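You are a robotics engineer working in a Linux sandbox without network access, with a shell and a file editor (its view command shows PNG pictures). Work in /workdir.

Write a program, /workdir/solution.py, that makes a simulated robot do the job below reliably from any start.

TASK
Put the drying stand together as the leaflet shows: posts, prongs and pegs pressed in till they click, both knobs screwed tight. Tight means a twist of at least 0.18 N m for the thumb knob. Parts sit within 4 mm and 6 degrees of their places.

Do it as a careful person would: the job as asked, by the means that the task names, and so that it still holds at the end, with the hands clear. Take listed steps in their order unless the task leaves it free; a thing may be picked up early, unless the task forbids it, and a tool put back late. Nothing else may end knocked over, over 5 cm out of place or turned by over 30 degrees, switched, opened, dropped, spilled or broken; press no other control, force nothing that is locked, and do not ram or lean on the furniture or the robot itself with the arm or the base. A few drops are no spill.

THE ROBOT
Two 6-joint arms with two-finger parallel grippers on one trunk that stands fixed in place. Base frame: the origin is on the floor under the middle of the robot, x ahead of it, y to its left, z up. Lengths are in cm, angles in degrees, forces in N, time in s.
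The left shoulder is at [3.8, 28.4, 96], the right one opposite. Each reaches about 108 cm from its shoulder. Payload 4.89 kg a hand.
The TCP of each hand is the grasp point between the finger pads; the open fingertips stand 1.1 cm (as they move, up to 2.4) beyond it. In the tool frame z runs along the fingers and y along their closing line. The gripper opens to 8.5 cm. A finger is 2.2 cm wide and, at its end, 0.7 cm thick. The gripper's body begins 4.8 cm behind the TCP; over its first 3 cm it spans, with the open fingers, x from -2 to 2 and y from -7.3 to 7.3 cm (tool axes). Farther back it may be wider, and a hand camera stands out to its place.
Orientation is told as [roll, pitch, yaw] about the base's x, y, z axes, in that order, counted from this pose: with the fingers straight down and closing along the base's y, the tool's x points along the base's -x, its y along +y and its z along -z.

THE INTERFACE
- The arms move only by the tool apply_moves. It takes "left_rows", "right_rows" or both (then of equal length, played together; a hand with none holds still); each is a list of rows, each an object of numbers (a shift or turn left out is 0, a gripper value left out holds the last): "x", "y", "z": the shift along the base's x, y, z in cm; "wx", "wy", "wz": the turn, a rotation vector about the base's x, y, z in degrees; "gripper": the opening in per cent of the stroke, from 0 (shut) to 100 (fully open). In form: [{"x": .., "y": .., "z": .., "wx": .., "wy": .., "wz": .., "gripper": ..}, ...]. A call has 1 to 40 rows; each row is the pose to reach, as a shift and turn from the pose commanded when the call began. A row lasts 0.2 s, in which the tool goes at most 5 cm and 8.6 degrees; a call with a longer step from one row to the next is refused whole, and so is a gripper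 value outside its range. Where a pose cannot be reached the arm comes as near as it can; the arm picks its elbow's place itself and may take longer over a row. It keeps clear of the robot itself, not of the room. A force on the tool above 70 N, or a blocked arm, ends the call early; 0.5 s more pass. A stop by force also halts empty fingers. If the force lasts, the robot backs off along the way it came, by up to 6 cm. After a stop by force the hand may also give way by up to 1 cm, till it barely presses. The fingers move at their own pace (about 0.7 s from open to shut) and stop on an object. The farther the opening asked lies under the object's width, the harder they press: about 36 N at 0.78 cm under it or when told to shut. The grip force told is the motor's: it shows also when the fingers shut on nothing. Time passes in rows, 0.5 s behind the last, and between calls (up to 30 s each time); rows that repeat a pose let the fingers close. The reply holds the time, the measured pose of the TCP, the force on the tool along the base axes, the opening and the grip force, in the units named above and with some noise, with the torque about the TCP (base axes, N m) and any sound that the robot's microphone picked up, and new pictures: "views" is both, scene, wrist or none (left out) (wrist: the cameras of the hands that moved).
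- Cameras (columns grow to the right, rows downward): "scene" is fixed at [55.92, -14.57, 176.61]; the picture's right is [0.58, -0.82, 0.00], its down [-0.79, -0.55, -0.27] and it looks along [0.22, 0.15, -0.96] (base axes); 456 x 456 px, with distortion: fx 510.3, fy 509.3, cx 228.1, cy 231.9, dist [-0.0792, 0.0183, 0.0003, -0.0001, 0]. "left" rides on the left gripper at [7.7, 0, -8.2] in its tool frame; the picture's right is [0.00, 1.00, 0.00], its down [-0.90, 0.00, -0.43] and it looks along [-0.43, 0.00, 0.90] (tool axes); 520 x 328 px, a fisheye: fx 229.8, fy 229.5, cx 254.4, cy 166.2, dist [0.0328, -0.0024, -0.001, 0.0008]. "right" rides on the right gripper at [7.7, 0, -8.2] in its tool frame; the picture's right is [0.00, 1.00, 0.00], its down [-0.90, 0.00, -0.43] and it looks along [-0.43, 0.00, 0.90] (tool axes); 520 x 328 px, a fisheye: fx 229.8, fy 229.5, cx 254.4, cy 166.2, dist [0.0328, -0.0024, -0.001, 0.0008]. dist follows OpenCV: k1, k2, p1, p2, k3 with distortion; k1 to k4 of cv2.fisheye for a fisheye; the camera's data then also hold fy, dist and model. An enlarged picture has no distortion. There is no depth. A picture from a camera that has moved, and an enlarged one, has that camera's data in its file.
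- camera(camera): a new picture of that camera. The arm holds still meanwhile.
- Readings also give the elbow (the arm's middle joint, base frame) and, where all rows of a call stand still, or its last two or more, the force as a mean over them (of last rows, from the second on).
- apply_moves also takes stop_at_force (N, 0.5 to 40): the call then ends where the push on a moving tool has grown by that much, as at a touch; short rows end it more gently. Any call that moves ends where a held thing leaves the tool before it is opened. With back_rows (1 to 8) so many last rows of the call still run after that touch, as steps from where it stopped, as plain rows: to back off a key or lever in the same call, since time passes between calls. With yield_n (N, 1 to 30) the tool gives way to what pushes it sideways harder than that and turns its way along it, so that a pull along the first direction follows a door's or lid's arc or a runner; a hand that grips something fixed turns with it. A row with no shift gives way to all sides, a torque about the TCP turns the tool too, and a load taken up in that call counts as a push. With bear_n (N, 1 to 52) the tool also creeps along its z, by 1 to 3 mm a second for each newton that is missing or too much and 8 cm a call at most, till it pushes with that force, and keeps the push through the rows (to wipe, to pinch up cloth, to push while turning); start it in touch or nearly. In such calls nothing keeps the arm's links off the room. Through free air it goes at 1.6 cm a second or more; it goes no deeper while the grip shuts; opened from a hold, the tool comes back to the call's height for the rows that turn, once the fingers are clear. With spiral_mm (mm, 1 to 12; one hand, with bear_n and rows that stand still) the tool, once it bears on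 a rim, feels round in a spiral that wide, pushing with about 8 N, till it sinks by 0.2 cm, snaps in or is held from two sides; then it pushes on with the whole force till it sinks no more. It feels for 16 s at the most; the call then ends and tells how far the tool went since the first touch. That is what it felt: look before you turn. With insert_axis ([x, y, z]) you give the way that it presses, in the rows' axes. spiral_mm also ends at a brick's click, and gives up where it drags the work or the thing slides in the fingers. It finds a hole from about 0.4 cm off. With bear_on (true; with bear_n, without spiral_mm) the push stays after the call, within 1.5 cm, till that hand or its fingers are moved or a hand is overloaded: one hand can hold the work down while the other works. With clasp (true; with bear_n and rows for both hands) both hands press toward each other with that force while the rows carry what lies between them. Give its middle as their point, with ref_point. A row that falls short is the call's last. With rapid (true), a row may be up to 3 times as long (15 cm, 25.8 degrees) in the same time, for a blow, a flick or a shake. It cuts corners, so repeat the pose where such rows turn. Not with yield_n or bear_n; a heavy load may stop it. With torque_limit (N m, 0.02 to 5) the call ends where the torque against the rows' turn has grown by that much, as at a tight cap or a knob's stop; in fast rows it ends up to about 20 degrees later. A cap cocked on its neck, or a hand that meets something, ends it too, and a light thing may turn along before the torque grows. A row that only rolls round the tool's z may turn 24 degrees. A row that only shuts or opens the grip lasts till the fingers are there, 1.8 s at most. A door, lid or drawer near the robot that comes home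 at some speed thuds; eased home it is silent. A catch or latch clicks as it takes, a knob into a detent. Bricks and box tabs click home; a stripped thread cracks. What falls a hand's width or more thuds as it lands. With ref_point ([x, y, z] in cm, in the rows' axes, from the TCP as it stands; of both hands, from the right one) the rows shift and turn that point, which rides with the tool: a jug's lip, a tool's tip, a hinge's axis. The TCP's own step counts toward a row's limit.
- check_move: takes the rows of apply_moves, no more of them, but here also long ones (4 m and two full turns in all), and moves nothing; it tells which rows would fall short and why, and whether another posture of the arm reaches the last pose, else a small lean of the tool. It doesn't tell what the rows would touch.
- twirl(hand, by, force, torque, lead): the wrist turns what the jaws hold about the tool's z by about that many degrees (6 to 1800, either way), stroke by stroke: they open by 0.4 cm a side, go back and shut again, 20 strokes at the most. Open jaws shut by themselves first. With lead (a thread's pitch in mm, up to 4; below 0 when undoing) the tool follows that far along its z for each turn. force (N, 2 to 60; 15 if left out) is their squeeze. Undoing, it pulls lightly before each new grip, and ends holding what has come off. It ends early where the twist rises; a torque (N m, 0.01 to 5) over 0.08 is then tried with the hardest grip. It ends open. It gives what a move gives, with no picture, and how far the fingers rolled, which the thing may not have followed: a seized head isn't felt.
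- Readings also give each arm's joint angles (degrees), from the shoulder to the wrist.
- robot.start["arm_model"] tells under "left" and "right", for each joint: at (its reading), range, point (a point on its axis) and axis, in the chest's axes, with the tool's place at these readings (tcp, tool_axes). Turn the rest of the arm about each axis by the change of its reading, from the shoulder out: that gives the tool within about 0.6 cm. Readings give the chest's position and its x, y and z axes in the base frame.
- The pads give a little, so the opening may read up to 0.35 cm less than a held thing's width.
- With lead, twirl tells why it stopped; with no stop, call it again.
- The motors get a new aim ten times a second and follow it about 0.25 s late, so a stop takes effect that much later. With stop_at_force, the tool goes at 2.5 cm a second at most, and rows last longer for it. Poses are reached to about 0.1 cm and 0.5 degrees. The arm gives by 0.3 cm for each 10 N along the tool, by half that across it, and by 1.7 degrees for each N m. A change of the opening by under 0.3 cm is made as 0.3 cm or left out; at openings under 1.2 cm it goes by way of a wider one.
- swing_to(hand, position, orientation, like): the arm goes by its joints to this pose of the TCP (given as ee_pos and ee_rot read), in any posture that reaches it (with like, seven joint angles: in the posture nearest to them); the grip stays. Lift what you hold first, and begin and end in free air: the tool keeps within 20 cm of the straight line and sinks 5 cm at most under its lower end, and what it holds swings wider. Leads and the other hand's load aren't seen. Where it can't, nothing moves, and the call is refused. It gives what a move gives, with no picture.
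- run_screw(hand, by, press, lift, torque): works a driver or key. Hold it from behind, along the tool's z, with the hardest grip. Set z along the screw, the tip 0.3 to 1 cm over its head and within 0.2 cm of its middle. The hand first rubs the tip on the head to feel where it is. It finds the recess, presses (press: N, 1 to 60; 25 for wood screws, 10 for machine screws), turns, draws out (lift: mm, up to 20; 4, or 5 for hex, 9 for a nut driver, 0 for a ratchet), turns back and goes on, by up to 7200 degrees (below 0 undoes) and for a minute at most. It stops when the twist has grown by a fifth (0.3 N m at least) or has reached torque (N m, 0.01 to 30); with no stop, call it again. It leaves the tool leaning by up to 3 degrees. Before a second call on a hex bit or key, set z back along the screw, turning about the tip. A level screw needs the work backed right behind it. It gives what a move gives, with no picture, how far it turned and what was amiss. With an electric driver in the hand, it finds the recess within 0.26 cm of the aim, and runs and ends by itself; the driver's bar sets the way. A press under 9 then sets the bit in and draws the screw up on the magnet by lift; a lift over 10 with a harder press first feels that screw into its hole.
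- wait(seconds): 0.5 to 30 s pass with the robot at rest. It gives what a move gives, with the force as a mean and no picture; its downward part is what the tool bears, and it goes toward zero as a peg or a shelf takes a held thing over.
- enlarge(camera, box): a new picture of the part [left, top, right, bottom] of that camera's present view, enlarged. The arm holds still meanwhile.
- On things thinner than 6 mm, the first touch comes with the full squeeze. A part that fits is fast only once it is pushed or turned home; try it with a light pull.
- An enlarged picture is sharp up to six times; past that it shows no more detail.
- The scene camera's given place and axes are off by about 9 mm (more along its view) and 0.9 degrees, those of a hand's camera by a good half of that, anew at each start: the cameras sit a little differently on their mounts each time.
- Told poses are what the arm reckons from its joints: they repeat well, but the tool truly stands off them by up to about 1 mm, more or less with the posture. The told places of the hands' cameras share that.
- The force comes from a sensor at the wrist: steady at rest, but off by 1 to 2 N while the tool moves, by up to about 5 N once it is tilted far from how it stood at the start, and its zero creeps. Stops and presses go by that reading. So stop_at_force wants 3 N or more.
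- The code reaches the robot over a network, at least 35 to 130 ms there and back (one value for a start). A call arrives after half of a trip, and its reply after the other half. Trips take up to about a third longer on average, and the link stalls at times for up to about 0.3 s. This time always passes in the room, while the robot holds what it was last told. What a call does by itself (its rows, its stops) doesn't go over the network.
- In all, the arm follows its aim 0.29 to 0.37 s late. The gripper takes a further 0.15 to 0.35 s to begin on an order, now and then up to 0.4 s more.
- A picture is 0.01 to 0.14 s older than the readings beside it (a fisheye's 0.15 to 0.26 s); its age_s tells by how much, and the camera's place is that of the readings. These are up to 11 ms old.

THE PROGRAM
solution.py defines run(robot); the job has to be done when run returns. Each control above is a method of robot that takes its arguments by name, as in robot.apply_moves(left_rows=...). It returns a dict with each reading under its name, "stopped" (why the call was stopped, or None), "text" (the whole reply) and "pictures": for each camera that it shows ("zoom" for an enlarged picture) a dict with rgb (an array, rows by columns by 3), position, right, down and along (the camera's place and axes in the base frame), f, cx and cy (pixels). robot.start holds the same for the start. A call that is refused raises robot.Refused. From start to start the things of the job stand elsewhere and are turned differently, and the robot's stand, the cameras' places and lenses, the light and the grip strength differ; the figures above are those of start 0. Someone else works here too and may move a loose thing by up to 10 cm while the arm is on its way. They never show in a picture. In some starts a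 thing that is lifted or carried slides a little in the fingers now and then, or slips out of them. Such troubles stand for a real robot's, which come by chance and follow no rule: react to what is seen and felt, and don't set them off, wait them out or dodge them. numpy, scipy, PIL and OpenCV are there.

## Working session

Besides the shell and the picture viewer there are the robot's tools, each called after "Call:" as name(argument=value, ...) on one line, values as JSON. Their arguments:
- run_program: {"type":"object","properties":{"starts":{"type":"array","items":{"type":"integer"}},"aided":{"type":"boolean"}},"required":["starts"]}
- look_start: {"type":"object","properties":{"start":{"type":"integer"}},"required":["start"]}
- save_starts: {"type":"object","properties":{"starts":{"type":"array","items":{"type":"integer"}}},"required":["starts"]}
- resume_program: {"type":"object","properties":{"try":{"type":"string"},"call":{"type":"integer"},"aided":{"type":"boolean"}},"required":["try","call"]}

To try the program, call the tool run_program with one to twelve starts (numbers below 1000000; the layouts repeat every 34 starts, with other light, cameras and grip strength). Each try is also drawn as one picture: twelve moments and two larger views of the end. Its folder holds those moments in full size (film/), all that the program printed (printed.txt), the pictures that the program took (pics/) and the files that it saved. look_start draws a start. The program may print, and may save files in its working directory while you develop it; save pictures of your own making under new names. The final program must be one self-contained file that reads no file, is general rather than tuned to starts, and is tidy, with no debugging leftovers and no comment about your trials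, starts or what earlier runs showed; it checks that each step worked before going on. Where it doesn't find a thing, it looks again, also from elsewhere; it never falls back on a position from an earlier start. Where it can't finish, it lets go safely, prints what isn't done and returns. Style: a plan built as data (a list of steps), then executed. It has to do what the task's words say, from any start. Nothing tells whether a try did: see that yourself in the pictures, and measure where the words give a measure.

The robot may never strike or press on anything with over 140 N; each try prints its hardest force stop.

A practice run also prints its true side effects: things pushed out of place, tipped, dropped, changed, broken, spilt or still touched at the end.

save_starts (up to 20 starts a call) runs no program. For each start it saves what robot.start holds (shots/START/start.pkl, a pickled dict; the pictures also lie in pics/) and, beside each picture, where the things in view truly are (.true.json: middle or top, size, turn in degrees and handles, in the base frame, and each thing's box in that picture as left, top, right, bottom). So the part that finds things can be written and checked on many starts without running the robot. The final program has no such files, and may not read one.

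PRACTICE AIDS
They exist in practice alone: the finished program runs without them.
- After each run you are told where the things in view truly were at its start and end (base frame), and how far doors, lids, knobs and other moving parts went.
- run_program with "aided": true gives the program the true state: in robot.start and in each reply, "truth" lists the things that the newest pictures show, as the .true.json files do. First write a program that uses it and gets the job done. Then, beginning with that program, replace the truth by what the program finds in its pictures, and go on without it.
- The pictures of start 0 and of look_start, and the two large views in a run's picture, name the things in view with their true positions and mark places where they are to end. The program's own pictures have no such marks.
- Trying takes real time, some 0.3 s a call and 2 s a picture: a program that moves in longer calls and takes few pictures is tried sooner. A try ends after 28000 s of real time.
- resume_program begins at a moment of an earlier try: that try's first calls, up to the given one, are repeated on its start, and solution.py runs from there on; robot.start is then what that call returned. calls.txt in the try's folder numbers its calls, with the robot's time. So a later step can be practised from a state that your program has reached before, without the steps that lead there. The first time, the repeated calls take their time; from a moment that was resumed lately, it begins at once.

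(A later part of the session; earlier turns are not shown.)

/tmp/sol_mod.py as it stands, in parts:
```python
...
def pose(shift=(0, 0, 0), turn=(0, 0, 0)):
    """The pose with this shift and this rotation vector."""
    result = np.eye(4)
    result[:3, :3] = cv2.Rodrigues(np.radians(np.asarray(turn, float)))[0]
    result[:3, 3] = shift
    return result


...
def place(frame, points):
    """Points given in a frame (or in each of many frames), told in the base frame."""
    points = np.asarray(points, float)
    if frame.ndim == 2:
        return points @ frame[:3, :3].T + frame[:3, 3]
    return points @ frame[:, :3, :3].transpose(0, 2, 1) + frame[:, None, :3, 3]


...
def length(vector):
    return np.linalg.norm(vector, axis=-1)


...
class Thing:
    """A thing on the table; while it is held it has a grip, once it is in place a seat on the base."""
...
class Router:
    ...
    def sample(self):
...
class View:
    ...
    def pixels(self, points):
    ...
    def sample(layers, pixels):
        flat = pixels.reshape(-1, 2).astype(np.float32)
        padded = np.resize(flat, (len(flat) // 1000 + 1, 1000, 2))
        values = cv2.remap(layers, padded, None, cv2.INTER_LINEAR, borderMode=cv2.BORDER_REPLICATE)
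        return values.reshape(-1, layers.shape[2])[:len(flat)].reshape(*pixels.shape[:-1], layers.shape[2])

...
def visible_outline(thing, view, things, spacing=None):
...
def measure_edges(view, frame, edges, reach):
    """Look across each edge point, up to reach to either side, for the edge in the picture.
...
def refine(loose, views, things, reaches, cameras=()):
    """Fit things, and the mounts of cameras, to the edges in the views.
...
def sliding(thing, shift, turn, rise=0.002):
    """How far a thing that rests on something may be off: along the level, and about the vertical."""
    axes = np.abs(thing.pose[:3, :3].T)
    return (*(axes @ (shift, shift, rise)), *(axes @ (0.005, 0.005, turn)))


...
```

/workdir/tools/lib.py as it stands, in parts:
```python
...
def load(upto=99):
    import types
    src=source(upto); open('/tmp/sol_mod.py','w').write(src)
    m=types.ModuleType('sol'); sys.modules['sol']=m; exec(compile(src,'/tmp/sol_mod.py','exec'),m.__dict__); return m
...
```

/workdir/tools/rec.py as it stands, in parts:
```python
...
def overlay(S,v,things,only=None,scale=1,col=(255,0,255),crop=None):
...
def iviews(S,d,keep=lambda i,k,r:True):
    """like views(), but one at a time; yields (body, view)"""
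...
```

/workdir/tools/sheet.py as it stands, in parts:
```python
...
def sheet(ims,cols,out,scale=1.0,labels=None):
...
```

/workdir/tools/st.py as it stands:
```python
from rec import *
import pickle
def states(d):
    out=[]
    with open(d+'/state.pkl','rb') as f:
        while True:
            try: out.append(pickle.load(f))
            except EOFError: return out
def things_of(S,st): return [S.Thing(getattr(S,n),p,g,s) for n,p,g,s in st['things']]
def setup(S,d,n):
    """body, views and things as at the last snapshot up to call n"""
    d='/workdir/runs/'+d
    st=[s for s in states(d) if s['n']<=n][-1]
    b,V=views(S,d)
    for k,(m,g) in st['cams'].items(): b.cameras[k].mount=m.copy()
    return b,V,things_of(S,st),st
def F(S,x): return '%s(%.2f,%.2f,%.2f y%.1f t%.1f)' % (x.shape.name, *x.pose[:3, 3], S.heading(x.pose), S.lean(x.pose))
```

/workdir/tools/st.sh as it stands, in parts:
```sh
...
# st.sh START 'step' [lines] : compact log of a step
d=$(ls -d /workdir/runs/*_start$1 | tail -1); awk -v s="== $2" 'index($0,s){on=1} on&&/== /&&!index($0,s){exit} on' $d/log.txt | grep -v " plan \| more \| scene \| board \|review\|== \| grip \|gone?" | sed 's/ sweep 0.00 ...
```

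View /workdir/pics/sheet.png

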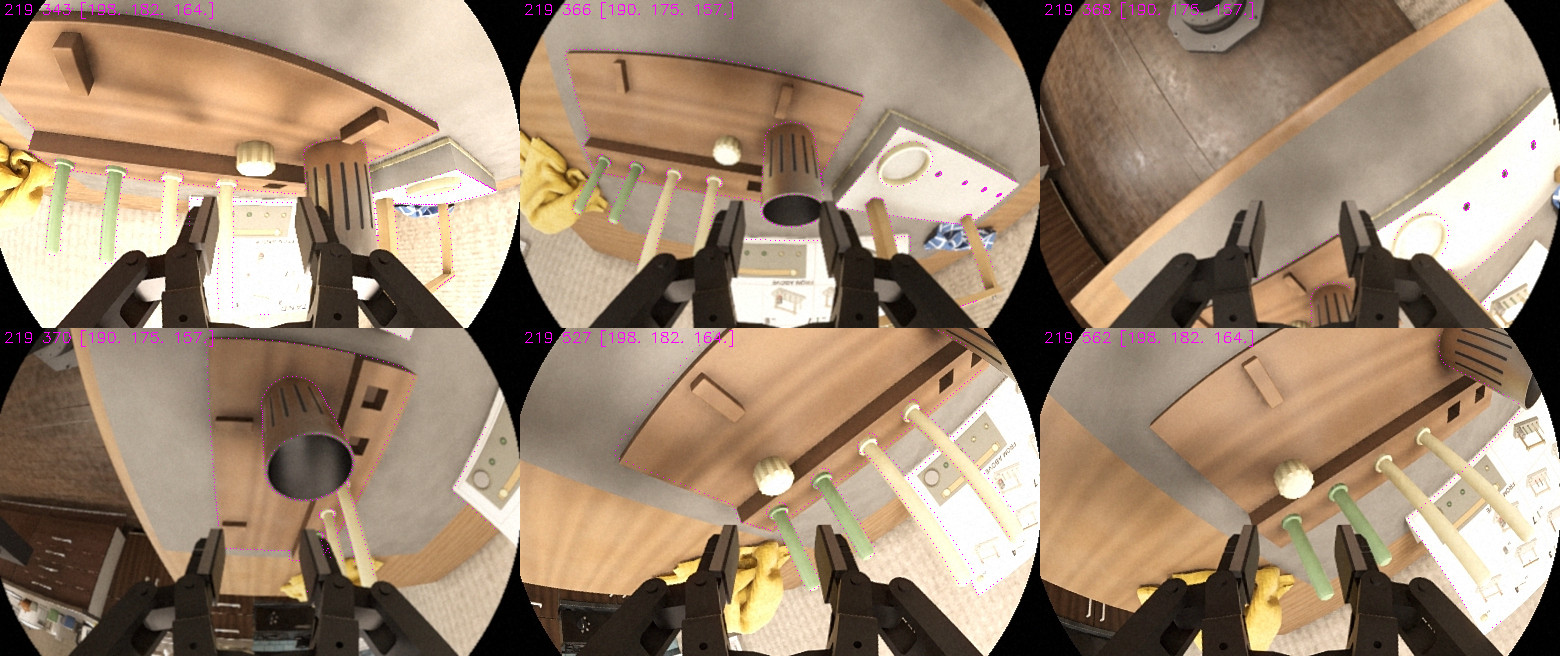

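```bash
cd /workdir/tools; cat > t73.py <<'E'
# t73.py START call shape : edge fits of the true part
from st import *
S=load(); d=sorted(glob.glob('/workdir/runs/*_start'+sys.argv[1]))[-1]; ST=[s for s in states(d) if s['things']]; ims=[]
for n in map(int,sys.argv[3:]):
  for b,v in iviews(S,d,lambda i,k,r:i==n):
    if v.index>=n: break
  st=([s for s in ST if s['n']<=n] or ST[:1])[-1]
  for k,(mm,g) in st['cams'].items(): b.cameras[k].mount=mm.copy()
  name=sys.argv[2]; shape=getattr(S,name.upper())
  o=min([o for o in v.truth if o['name'].endswith(name)],key=lambda o:S.length(v.pixels(np.array(o['centre']))-v.centre))
  t=S.Thing(shape,S.pose((*o['centre'][:2],o['foot_top_z'][0]),(0,0,o['yaw']))); K=[k for k in things_of(S,st) if S.length(k.middle-t.middle)>3 and k.grip is None]
  sh=S.refine({t:S.sliding(t,.3,.1)},[v],K,S.FINE)[t]; print(n,F(S,t),o['centre'],'share %.2f'%sh,'brightest',np.percentile(v.rgb,99.96))
  e=S.visible_outline(t,v,K); seen,nor,fit=S.measure_edges(v,t.pose,e,.15); px=v.pixels(S.place(t.pose,e.points))
  for i in range(0,len(e),max(1,len(e)//12)):
    a,c=seen[i]-2*nor[i],seen[i]+2*nor[i]; g=lambda p:v.rgb[int(round(p[1])),int(round(p[0]))]
    print('  ',px[i].round(),'miss %.1f fit %.2f'%((seen[i]-px[i])@nor[i],fit[i]),g(a),v.sample(v.hues,a[None])[0].round(2),'|',g(c),v.sample(v.hues,c[None])[0].round(2))
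  im=overlay(S,v,K+[t],[t],5,crop=450); ims.append(im)
sheet(ims,3,'/workdir/pics/sheet.png',1,['']*len(ims))
E
python t73.py 219 knob 343 366 527
```

```text
343 knob(88.31,-17.99,74.80 y-18.0 t0.0) [88.2, -17.9, 75.8] share 0.28 brightest 255.0
   [273. 167.] miss 1.6 fit 0.49 [255 255 221] [-0.17  0.33  1.14  1.2 ] | [89 61 37] [ 0.27  0.36 -1.28 -0.85]
   [267. 174.] miss 0.7 fit 0.14 [253 254 252] [-0.23 -0.19  1.2   1.2 ] | [108  75  49] [ 0.28  0.29 -1.04 -0.6 ]
   [259. 175.] miss 0.3 fit 0.14 [254 254 254] [-0.23 -0.19  1.2   1.2 ] | [162 122  80] [ 0.25  0.33 -0.58 -0.18]
   [249. 175.] miss 0.2 fit 0.15 [254 254 254] [-0.23 -0.18  1.2   1.21] | [175 137 102] [ 0.29  0.23 -0.07  0.39]
   [242. 174.] miss 0.4 fit 0.19 [255 255 252] [-0.21 -0.15  1.17  1.2 ] | [171 128  89] [ 0.28  0.3  -0.48 -0.04]
   [236. 166.] miss 0.2 fit 0.51 [253 255 233] [-0.2   0.25  1.15  1.17] | [110  73  45] [ 0.3   0.31 -0.99 -0.53]
   [237. 157.] miss 0.2 fit 0.31 [239 205 152] [0.23 0.35 0.31 0.71] | [97 67 40] [ 0.27  0.35 -1.07 -0.65]
   [237. 148.] miss -0.1 fit 0.34 [181 151 104] [ 0.15  0.32 -0.16  0.15] | [164 122  85] [ 0.27  0.27 -0.41  0.02]
   [240. 143.] miss -1.1 fit 0.54 [164 137  93] [ 0.12  0.32 -0.3  -0.02] | [171 131  89] [ 0.26  0.29 -0.31  0.12]
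   [248. 141.] miss 0.1 fit 0.52 [137 111  71] [ 0.13  0.33 -0.53 -0.24] | [202 150 109] [ 0.37  0.28 -0.14  0.39]
   [258. 140.] miss 0.4 fit 0.17 [136 107  68] [ 0.18  0.35 -0.64 -0.3 ] | [203 153 107] [ 0.35  0.33 -0.12  0.4 ]
   [267. 142.] miss 0.4 fit 0.10 [140 108  72] [ 0.22  0.34 -0.68 -0.31] | [203 152 109] [ 0.35  0.3  -0.13  0.4 ]
   [272. 146.] miss 0.9 fit 0.09 [152 116  76] [ 0.23  0.35 -0.54 -0.15] | [197 148 108] [ 0.33  0.26 -0.17  0.33]
   [273. 154.] miss -0.4 fit 0.38 [188 157 106] [ 0.15  0.35 -0.05  0.27] | [181 141  99] [ 0.26  0.28 -0.27  0.16]
   [273. 163.] miss 1.0 fit 0.98 [255 237 185] [0.09 0.38 0.72 1.01] | [85 56 25] [ 0.27  0.39 -1.11 -0.69]
366 knob(88.20,-17.91,74.80 y-18.0 t0.0) [88.2, -17.9, 75.8] share 0.67 brightest 255.0
   [213. 164.] miss -0.1 fit 0.78 [253 248 227] [-0.08  0.11  0.92  1.03] | [71 48 26] [ 0.22  0.39 -1.39 -1.03]
   [209. 165.] miss -0.4 fit 0.56 [247 240 225] [-0.11  0.05  0.92  0.99] | [72 47 27] [ 0.24  0.27 -1.42 -1.04]
   [204. 165.] miss -0.2 fit 0.39 [253 253 235] [-0.16  0.09  0.96  0.98] | [70 49 27] [ 0.21  0.34 -1.38 -1.03]
   [199. 163.] miss -0.3 fit 0.56 [251 248 233] [-0.12  0.04  0.97  1.04] | [70 49 28] [ 0.2   0.29 -1.34 -1.01]
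   [196. 160.] miss 0.0 fit 0.52 [246 244 226] [-0.13  0.06  0.97  1.02] | [72 48 26] [ 0.25  0.35 -1.38 -0.99]
   [193. 150.] miss 0.3 fit 0.98 [249 242 209] [-0.02  0.23  0.87  1.03] | [158 121  83] [ 0.24  0.26 -0.41 -0.03]
   [195. 146.] miss -0.0 fit 1.00 [240 226 190] [0.03 0.21 0.66 0.87] | [154 120  84] [ 0.22  0.26 -0.46 -0.1 ]
   [197. 139.] miss -0.0 fit 0.54 [170 146 104] [ 0.11  0.28 -0.19  0.07] | [151 114  80] [ 0.25  0.25 -0.51 -0.11]
   [199. 137.] miss -0.3 fit 0.75 [160 135  95] [ 0.1   0.29 -0.29 -0.04] | [155 117  82] [ 0.26  0.25 -0.5  -0.1 ]
   [204. 135.] miss -0.8 fit 0.95 [152 130  89] [ 0.09  0.31 -0.38 -0.14] | [160 124  86] [ 0.24  0.28 -0.42 -0.03]
   [208. 134.] miss -0.0 fit 0.38 [126 100  64] [ 0.15  0.33 -0.64 -0.35] | [166 124  89] [ 0.29  0.25 -0.4   0.04]
   [213. 136.] miss 0.3 fit 0.17 [123  95  60] [ 0.17  0.33 -0.74 -0.42] | [163 125  91] [ 0.26  0.22 -0.42 -0.01]
   [217. 138.] miss 0.0 fit 0.14 [113  88  54] [ 0.19  0.35 -0.88 -0.55] | [158 120  88] [ 0.24  0.22 -0.47 -0.08]
   [220. 142.] miss 0.0 fit 0.10 [113  86  52] [ 0.21  0.37 -0.94 -0.59] | [136 101  75] [ 0.24  0.18 -0.66 -0.28]
   [221. 145.] miss 1.0 fit 0.10 [109  81  51] [ 0.2   0.32 -0.95 -0.6 ] | [135 102  76] [ 0.23  0.18 -0.69 -0.31]
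   [221. 149.] miss 1.3 fit 0.16 [129 102  68] [ 0.16  0.3  -0.71 -0.41] | [132  99  73] [ 0.23  0.17 -0.73 -0.35]
   [220. 152.] miss -0.5 fit 1.00 [201 181 134] [0.06 0.28 0.23 0.44] | [123  93  64] [ 0.19  0.24 -0.71 -0.37]
   [220. 156.] miss 0.2 fit 1.00 [229 212 169] [0.06 0.26 0.52 0.74] | [137 104  71] [ 0.21  0.26 -0.63 -0.27]
527 knob(89.68,-31.92,74.80 y87.0 t0.0) [89.8, -31.7, 75.8] share 0.46 brightest 255.0
   [235. 150.] miss 0.1 fit 0.91 [216 193 147] [0.09 0.29 0.27 0.54] | [165 121  84] [ 0.27  0.28 -0.43  0.  ]
   [238. 158.] miss 0.4 fit 0.98 [253 244 207] [0.02 0.3  0.86 1.09] | [167 125  88] [ 0.26  0.26 -0.42  0.01]
   [248. 168.] miss -1.0 fit 0.14 [253 252 248] [-0.21 -0.19  1.17  1.19] | [102  72  45] [ 0.23  0.31 -1.07 -0.68]
   [256. 168.] miss -0.9 fit 0.15 [255 255 254] [-0.23 -0.17  1.2   1.2 ] | [178 140 106] [ 0.21  0.23 -0.39 -0.02]
   [265. 163.] miss -0.8 fit 0.20 [255 252 249] [-0.2  -0.09  1.16  1.2 ] | [212 167 123] [ 0.27  0.26 -0.04  0.4 ]
   [271. 157.] miss -0.6 fit 0.12 [253 252 254] [-0.19 -0.25  1.13  1.17] | [195 149 108] [ 0.26  0.26 -0.18  0.24]
   [273. 147.] miss 0.7 fit 0.51 [255 255 229] [-0.17  0.29  1.11  1.17] | [76 55 27] [ 0.19  0.46 -1.27 -0.92]
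   [269. 140.] miss 1.0 fit 0.96 [238 214 162] [0.11 0.34 0.46 0.76] | [60 33 12] [ 0.36  0.54 -1.69 -1.17]
   [262. 130.] miss 0.3 fit 0.35 [158 130  83] [ 0.15  0.37 -0.35 -0.04] | [161 119  84] [ 0.26  0.27 -0.47 -0.05]
   [255. 128.] miss -1.7 fit 0.54 [164 137  93] [ 0.12  0.32 -0.34 -0.05] | [130  99  66] [ 0.21  0.28 -0.66 -0.29]
   [246. 130.] miss -1.4 fit 0.97 [152 130  89] [ 0.07  0.3  -0.38 -0.15] | [120  93  59] [ 0.18  0.27 -0.71 -0.37]
   [237. 136.] miss 0.4 fit 0.93 [155 136  99] [ 0.05  0.23 -0.31 -0.1 ] | [133  96  68] [ 0.26  0.23 -0.74 -0.33]
   [233. 143.] miss -0.2 fit 0.60 [173 151 109] [ 0.09  0.26 -0.16  0.09] | [140 103  69] [ 0.28  0.25 -0.66 -0.22]
```

View /workdir/pics/sheet.png

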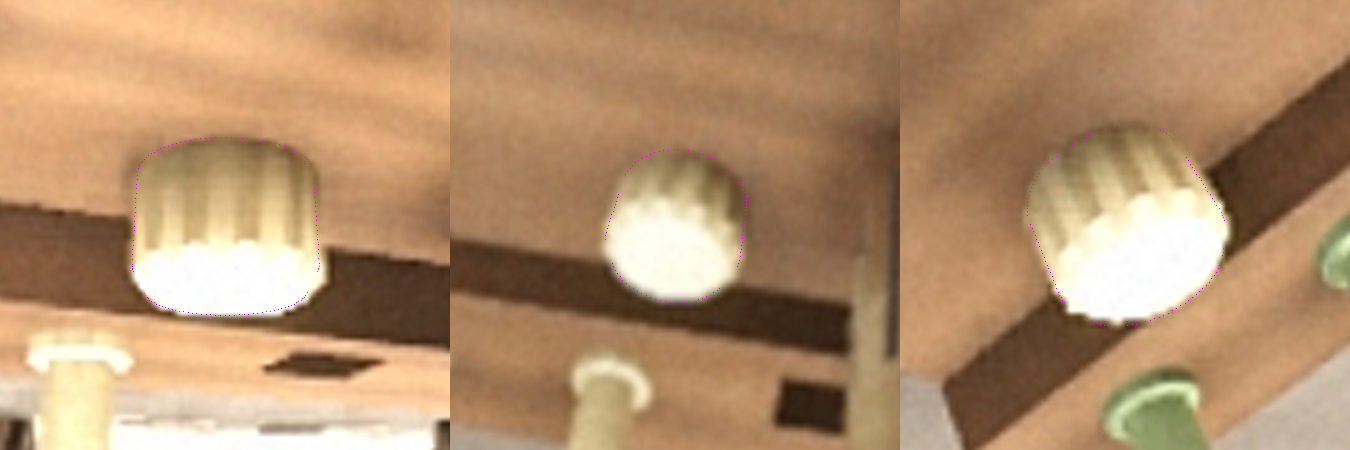

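```bash
cd /workdir/tools; grep -v " plan \| more \| board \|stroke\|review\|  scene\|== \|tighten\|gone" ../runs/027_start211/log.txt | awk '$1>120' | sed 's/ sweep 0.00//; s/ base(.*//' | cut -c1-175 | head -52
```

```text
123 t274   down 4.00 -> 0.07 lat [-0.03 -0.01] F [0.04 1.10 2.46]
124 t274   load a [0.70 0.76 0.78] dfoot [0.02 0.01 -0.00] rot [0.00 0.04 -0.16] rail(80.01,9.21,91.87 y3.3 t0.4) T[80.1, 9.3, 92.5] z91.8 y-177 t0 gap 2.20
128 t282   sits rail(79.99,9.26,92.03 y-176.1 t0.5) 0.70 T[80.1, 9.4, 92.4] z91.8 y-176 t0
134 t294   reach right knob(81.62,-33.59,74.80 y-3.1 t0.0) T[81.7, -33.5, 75.8] z74.8 y-180 t0 q [0.70 0.86]
137 t299   load a [0.83 0.85] dfoot [0.03 0.11 0.02] rot [0.02 -0.02 -0.00] knob(81.58,-33.68,77.95 y-3.0 t0.3) T[81.6, -33.6, 79.0] z78.0 y179 t0 gap 2.87
138 t304 !! None stopped in row 18 (right hand): the held thing left the tool; the commanded pose is now the measured one
138 t304 TROUBLE the part has slipped out of the fingers
148 t321   sits None 0.18 None
154 t336  measure knob(87.64,-9.29,78.97 y67.0 t90.0) -> [0.29 knob(86.58,-8.50,78.07 y157.5 t90.0)]
160 t365  measure knob(66.19,17.10,78.95 y168.0 t90.0) -> [0.71 knob(65.85,18.80,77.44 y11.6 t79.0)]
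160 t365 found knob(65.85,18.80,77.44 y11.6 t79.0) T[80.9, -12.2, 76.2] z75.2 y-52 t180 q 0.71 1
167 t384   reach right knob(64.27,-23.05,74.00 y2.6 t0.0) T[64.4, -22.9, 75.0] z74.0 y-5 t0 q [0.84 0.90]
170 t388   load a [0.85 0.89] dfoot [-0.04 0.12 0.02] rot [0.02 0.01 -0.00] knob(64.33,-23.23,77.24 y2.6 t0.4) T[64.4, -23.1, 78.3] z77.2 y-4 t0 gap 2.90
173 t396   load a [0.67 0.68] dfoot [-0.37 -0.05 0.05] rot [-0.01 0.19 -0.00] knob(67.74,8.34,96.06 y173.6 t0.2) T[68.0, 8.3, 97.1] z96.1 y167 t0 gap 2.90
174 t398   lined q [0.72 0.71]
177 t403   down 4.00 -> 0.71 lat [-0.03 0.00] F [0.09 0.07 -1.98]
180 t408   down 4.00 -> 0.79 lat [0.02 0.01] F [-0.31 1.07 -1.88]
186 t418   fast True
198 t440   reach right knob(67.95,8.44,93.75 y173.5 t0.0) T[68.2, 8.5, 94.7] z93.7 y81 t0 q [0.61 0.82] sweep 270
269 t659   sits knob(67.91,8.31,93.22 y-177.2 t0.3) 0.65 T[68.0, 8.4, 94.0] z93.0 y153 t0
269 t659  shove knob(65.85,18.80,77.44 y11.6 t79.0) None
269 t659 TROUBLE no way to take the knob to its place
277 t680   sits None 0.05 None
283 t696  measure knob(92.81,16.90,78.97 y78.3 t90.0) -> [0.22 knob(92.16,14.45,78.96 y-138.0 t90.0)]
289 t723  measure knob(68.81,17.46,78.96 y-58.4 t90.0) -> [0.85 knob(65.75,18.65,77.35 y13.7 t78.7)]
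298 t747  measure knob(92.85,16.90,78.97 y78.2 t90.0) -> [0.19 knob(91.17,14.70,78.96 y176.3 t90.0)]
304 t775  measure knob(67.66,18.50,78.96 y-25.5 t90.0) -> [0.79 knob(66.12,18.76,77.24 y6.0 t80.2)]
313 t810  measure knob(101.37,-21.81,76.29 y-0.4 t90.0) -> [0.47 knob(101.84,-20.90,75.46 y30.6 t90.0)]
313 t810 found knob(101.84,-20.90,75.46 y30.6 t90.0) T[80.9, -12.2, 76.2] z75.2 y-52 t180 q 0.47 1
313 t810  shove knob(101.84,-20.90,75.46 y30.6 t90.0) None
313 t810 TROUBLE no way to take the knob to its place
322 t832   sits None 0.12 None
329 t851  measure knob(73.44,-26.42,76.26 y44.8 t90.0) -> [0.46 knob(73.87,-29.03,76.27 y83.5 t90.0)]
336 t883  measure knob(68.82,17.45,78.96 y-58.2 t90.0) -> [0.74 knob(65.90,18.67,77.41 y10.8 t80.1)]
336 t883 found knob(65.90,18.67,77.41 y10.8 t80.1) T[68.0, 8.4, 94.0] z93.0 y153 t0 q 0.74 1
336 t883  shove knob(65.90,18.67,77.41 y10.8 t80.1) None
336 t883 TROUBLE no way to take the knob to its place
345 t905   sits None 0.04 None
351 t921  measure knob(92.82,16.90,78.97 y78.3 t90.0) -> [0.17 knob(92.20,15.54,78.96 y-52.1 t90.0)]
360 t961  measure knob(87.62,-14.20,78.97 y77.9 t90.0) -> [0.24 knob(89.02,-18.30,78.07 y160.3 t90.0)]
366 t977  measure knob(92.81,16.90,78.97 y78.2 t90.0) -> [0.33 knob(92.09,16.62,78.96 y48.4 t90.0)]
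373 t1011  measure knob(67.61,18.53,78.96 y-25.3 t90.0) -> [0.59 knob(65.06,18.48,78.96 y25.7 t90.0)]
373 t1011 found knob(65.06,18.48,78.96 y25.7 t90.0) T[68.0, 8.4, 94.0] z93.0 y153 t0 q 0.59 1
373 t1011  shove knob(65.06,18.48,78.96 y25.7 t90.0) None
373 t1011 TROUBLE no way to take the knob to its place
382 t1032   sits None 0.10 None
388 t1049  measure knob(92.82,16.90,78.97 y78.3 t90.0) -> [0.19 knob(92.48,16.38,79.50 y8.6 t180.0)]
394 t1062  measure knob(87.63,-14.19,78.97 y78.0 t90.0) -> [0.28 knob(86.54,-13.41,78.07 y70.8 t90.0)]
400 t1088  measure knob(68.28,18.12,78.96 y-46.5 t90.0) -> [0.65 knob(66.17,18.76,77.39 y5.9 t80.4)]
400 t1088 found knob(66.17,18.76,77.39 y5.9 t80.4) T[68.0, 8.4, 94.0] z93.0 y153 t0 q 0.65 1
400 t1088  shove knob(66.17,18.76,77.39 y5.9 t80.4) None
400 t1088 TROUBLE no way to take the knob to its place
```

```bash
cd /workdir; wc -l src/*.py; cat src/70_cell.py
```

```text
   168 src/10_geometry.py
   143 src/20_things.py
   141 src/30_arm.py
   379 src/40_planning.py
   367 src/50_vision.py
   180 src/60_body.py
   141 src/70_cell.py
   334 src/75_finding.py
   234 src/80_handling.py
   240 src/85_fitting.py
   110 src/90_plan.py
    41 src/dev_drop.py
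    99 src/dev_rec.py
    55 src/exp_core.py
  2632 total


# ---------------------------------------------------------------------------- getting about

PARKED = {"left": tool_pose((42, 40, 108), 0, 0), "right": tool_pose((42, -47, 108), 0, 0)}
NEAREST_WALL, ELBOW_ROOM = 62.0, 49.0
TALLEST = TABLE + 21
INVENTORY = {BASE: 1, BOARD: 1, RAIL: 1, HOLDER: 1, KNOB: 2, POST: 2, PRONG: 2, PEG: 2}
UNSEEN = {shape: box((nearest, 140), (-110, 110), (0, top)) for shape, nearest, top in (
    (BASE, TABLE_EDGE, TALLEST), (POST, TABLE_EDGE, TALLEST), (PRONG, TABLE_EDGE, TABLE + 18),
    (PEG, TABLE_EDGE, TABLE + 12), (HOLDER, TABLE_EDGE, TABLE + 12), (LEAFLET, 100, TABLE + 28))}


class Cell:
    """The robot among the things that it knows of.

    The arms keep to the right of wall, which lies at most ELBOW_ROOM to the left of the base.
    """

    def __init__(self, robot):
        self.body = Body(robot)
        self.things = []
        self.wall = NEAREST_WALL
        self.held = {}
        self.lost = []
        self.scene = self.first_scene = None
        self.taken_from, self.attempts = None, 0
        self.way_out = APPROACH * UP

    def all(self, shape):
        return [thing for thing in self.things if thing.shape.name == shape.name]

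    def is_missing(self, shape):
        return len(self.all(shape)) < INVENTORY.get(shape, 1)

    @property
    def base(self):
        return self.all(BASE)[0]

    def in_seat(self, step):
        """The part that is known to be in a step's place, or None."""
        return next((part for part in self.all(step.shape)
                     if part.seat is not None and length(part.seat[:2, 3] - step.spot) < 1), None)

    def follow_base(self):
        """Keep the fitted parts with the base after it has been measured anew."""
        for thing in self.things:
            if thing.seat is not None:
                thing.pose = self.base.pose @ thing.seat

    def forget(self, *things):
        """Give up the places of things; the board and its rods are only known together."""
        if any(thing.shape in (BOARD, *RODS) for thing in things):
            things += tuple(thing for thing in self.things
                            if thing.is_loose and thing.shape in (BOARD, *RODS))
        self.things = [thing for thing in self.things if thing not in things]
        self.lost = [*things, *self.lost]
        self.scene = None

    def solids(self, *without):
        """The obstacles: the room, the known things, and the space where tall ones may yet be."""
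        without = [*without, *self.held.values()]
        return (ROOM + [box((-25, 140), (self.wall, 140), (0, 200))]
                + [solid for shape, solid in UNSEEN.items() if self.is_missing(shape)]
                + [solid for thing in self.things if thing not in without for solid in thing.solids])

    def spheres(self, hand):
        """The spheres of a hand and of what it holds, in the tool frame."""
        load = [load_spheres(self.held[hand].shape, self.held[hand].grip)] if hand in self.held else []
        return np.vstack([hand_spheres(self.body.gap(hand)), *load])

    def is_parked(self, hand):
        return length(self.body.tool(hand)[:3, 3] - PARKED[hand][:3, 3]) < 2

    def carried(self, hand):
        """The part in a hand, with its pose brought up to date."""
        part = self.held[hand]
        part.pose = self.body.tool(hand) @ inverse(part.grip)
        return part

    def travel(self, hand, goal):
        """Take a hand, with what it holds, to a pose by a free path, the other arm out of the way."""
        body, other = self.body, HANDS[hand == "left"]
        if goal is not PARKED[hand] and not self.is_parked(other):
            self.travel(other, PARKED[other])
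        start, spheres = body.aim[hand], self.spheres(hand)
        solids = [solid for solid in self.solids() + arm_solids(other, body.tool(other))
                  if solid not in UNSEEN.values() or hand_clearance(start, spheres, [solid]) > 0]
        corners = Router(hand, spheres, solids, start, goal).path()
        if not corners:
            body.shift(hand, 2 * unit(UP - start[:3, 2]), step=0.4, stop_at_force=2 * TOUCH)
            raise Trouble("no free path")
        stopped = body.follow(hand, corners)
        if hand in self.held:
            self.carried(hand)
        if stopped:
            self.scene = None
            raise Trouble(stopped)

    def free_near(self, hand, tool):
        """The nearest pose above or behind this one that the arm reaches with room to spare, or None."""
        home = -outward_to(hand, tool[:3, 3])
        shifts = sorted(itertools.product(range(0, 40, 2), range(0, 20, 2)), key=lambda s: np.hypot(*s))
        tools = np.array([shifted(tool, up * UP + back * home) for back, up in shifts])
        joints = solve(hand, tools)
        room = arm_clearance(hand, joints, self.spheres(hand), self.solids())
        free = np.flatnonzero((room > SAFE + 0.2) & (joints[:, 2] > 22))
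        return tools[free[0]] if len(free) else None

    def park(self):
        """Lift each hand out from among the things, and take it beside the table."""
        for hand in HANDS:
            if self.is_parked(hand):
                continue
            tool, spheres = self.body.aim[hand], self.spheres(hand)
            rise = TALLEST + SAFE - (place(tool, spheres[:, :3])[:, 2] - spheres[:, 3]).min()
            above = self.free_near(hand, shifted(tool, rise * UP)) if rise > 0 else None
            if above is not None:
                self.travel(hand, above)
            self.travel(hand, PARKED[hand])

    def viewpoint(self, hand, point, distance, aside, tilt):
        """A free pose from which the hand's camera sees a point, turned aside from the arm's line."""
        line = outward_to(hand, point)
        tool = tool_pose(point, np.degrees(np.arctan2(line[1], line[0])) + aside, tilt)
        return self.free_near(hand, tool @ pose(-CAMERA - distance * unit(np.array([-0.2, 0, 1]))))

    def views_of(self, point, distance, angles, hand=None):
        """Pictures of a point from an empty hand's camera, one for each (aside, tilt) in reach."""
        empty = [other for other in HANDS if other not in self.held]
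        hand = hand or min(empty, key=lambda other: length(point - PARKED[other][:3, 3])
                           + 25 * self.is_parked(other))
        views = []
        for aside, tilt in angles:
            tool = self.viewpoint(hand, point, distance, aside, tilt)
            if tool is not None:
                self.travel(hand, tool)
                if self.body.gap(hand) < KNOB.width:
                    self.body.grip(hand, opening(KNOB))
                views.append(self.body.look(hand))
        return views
```

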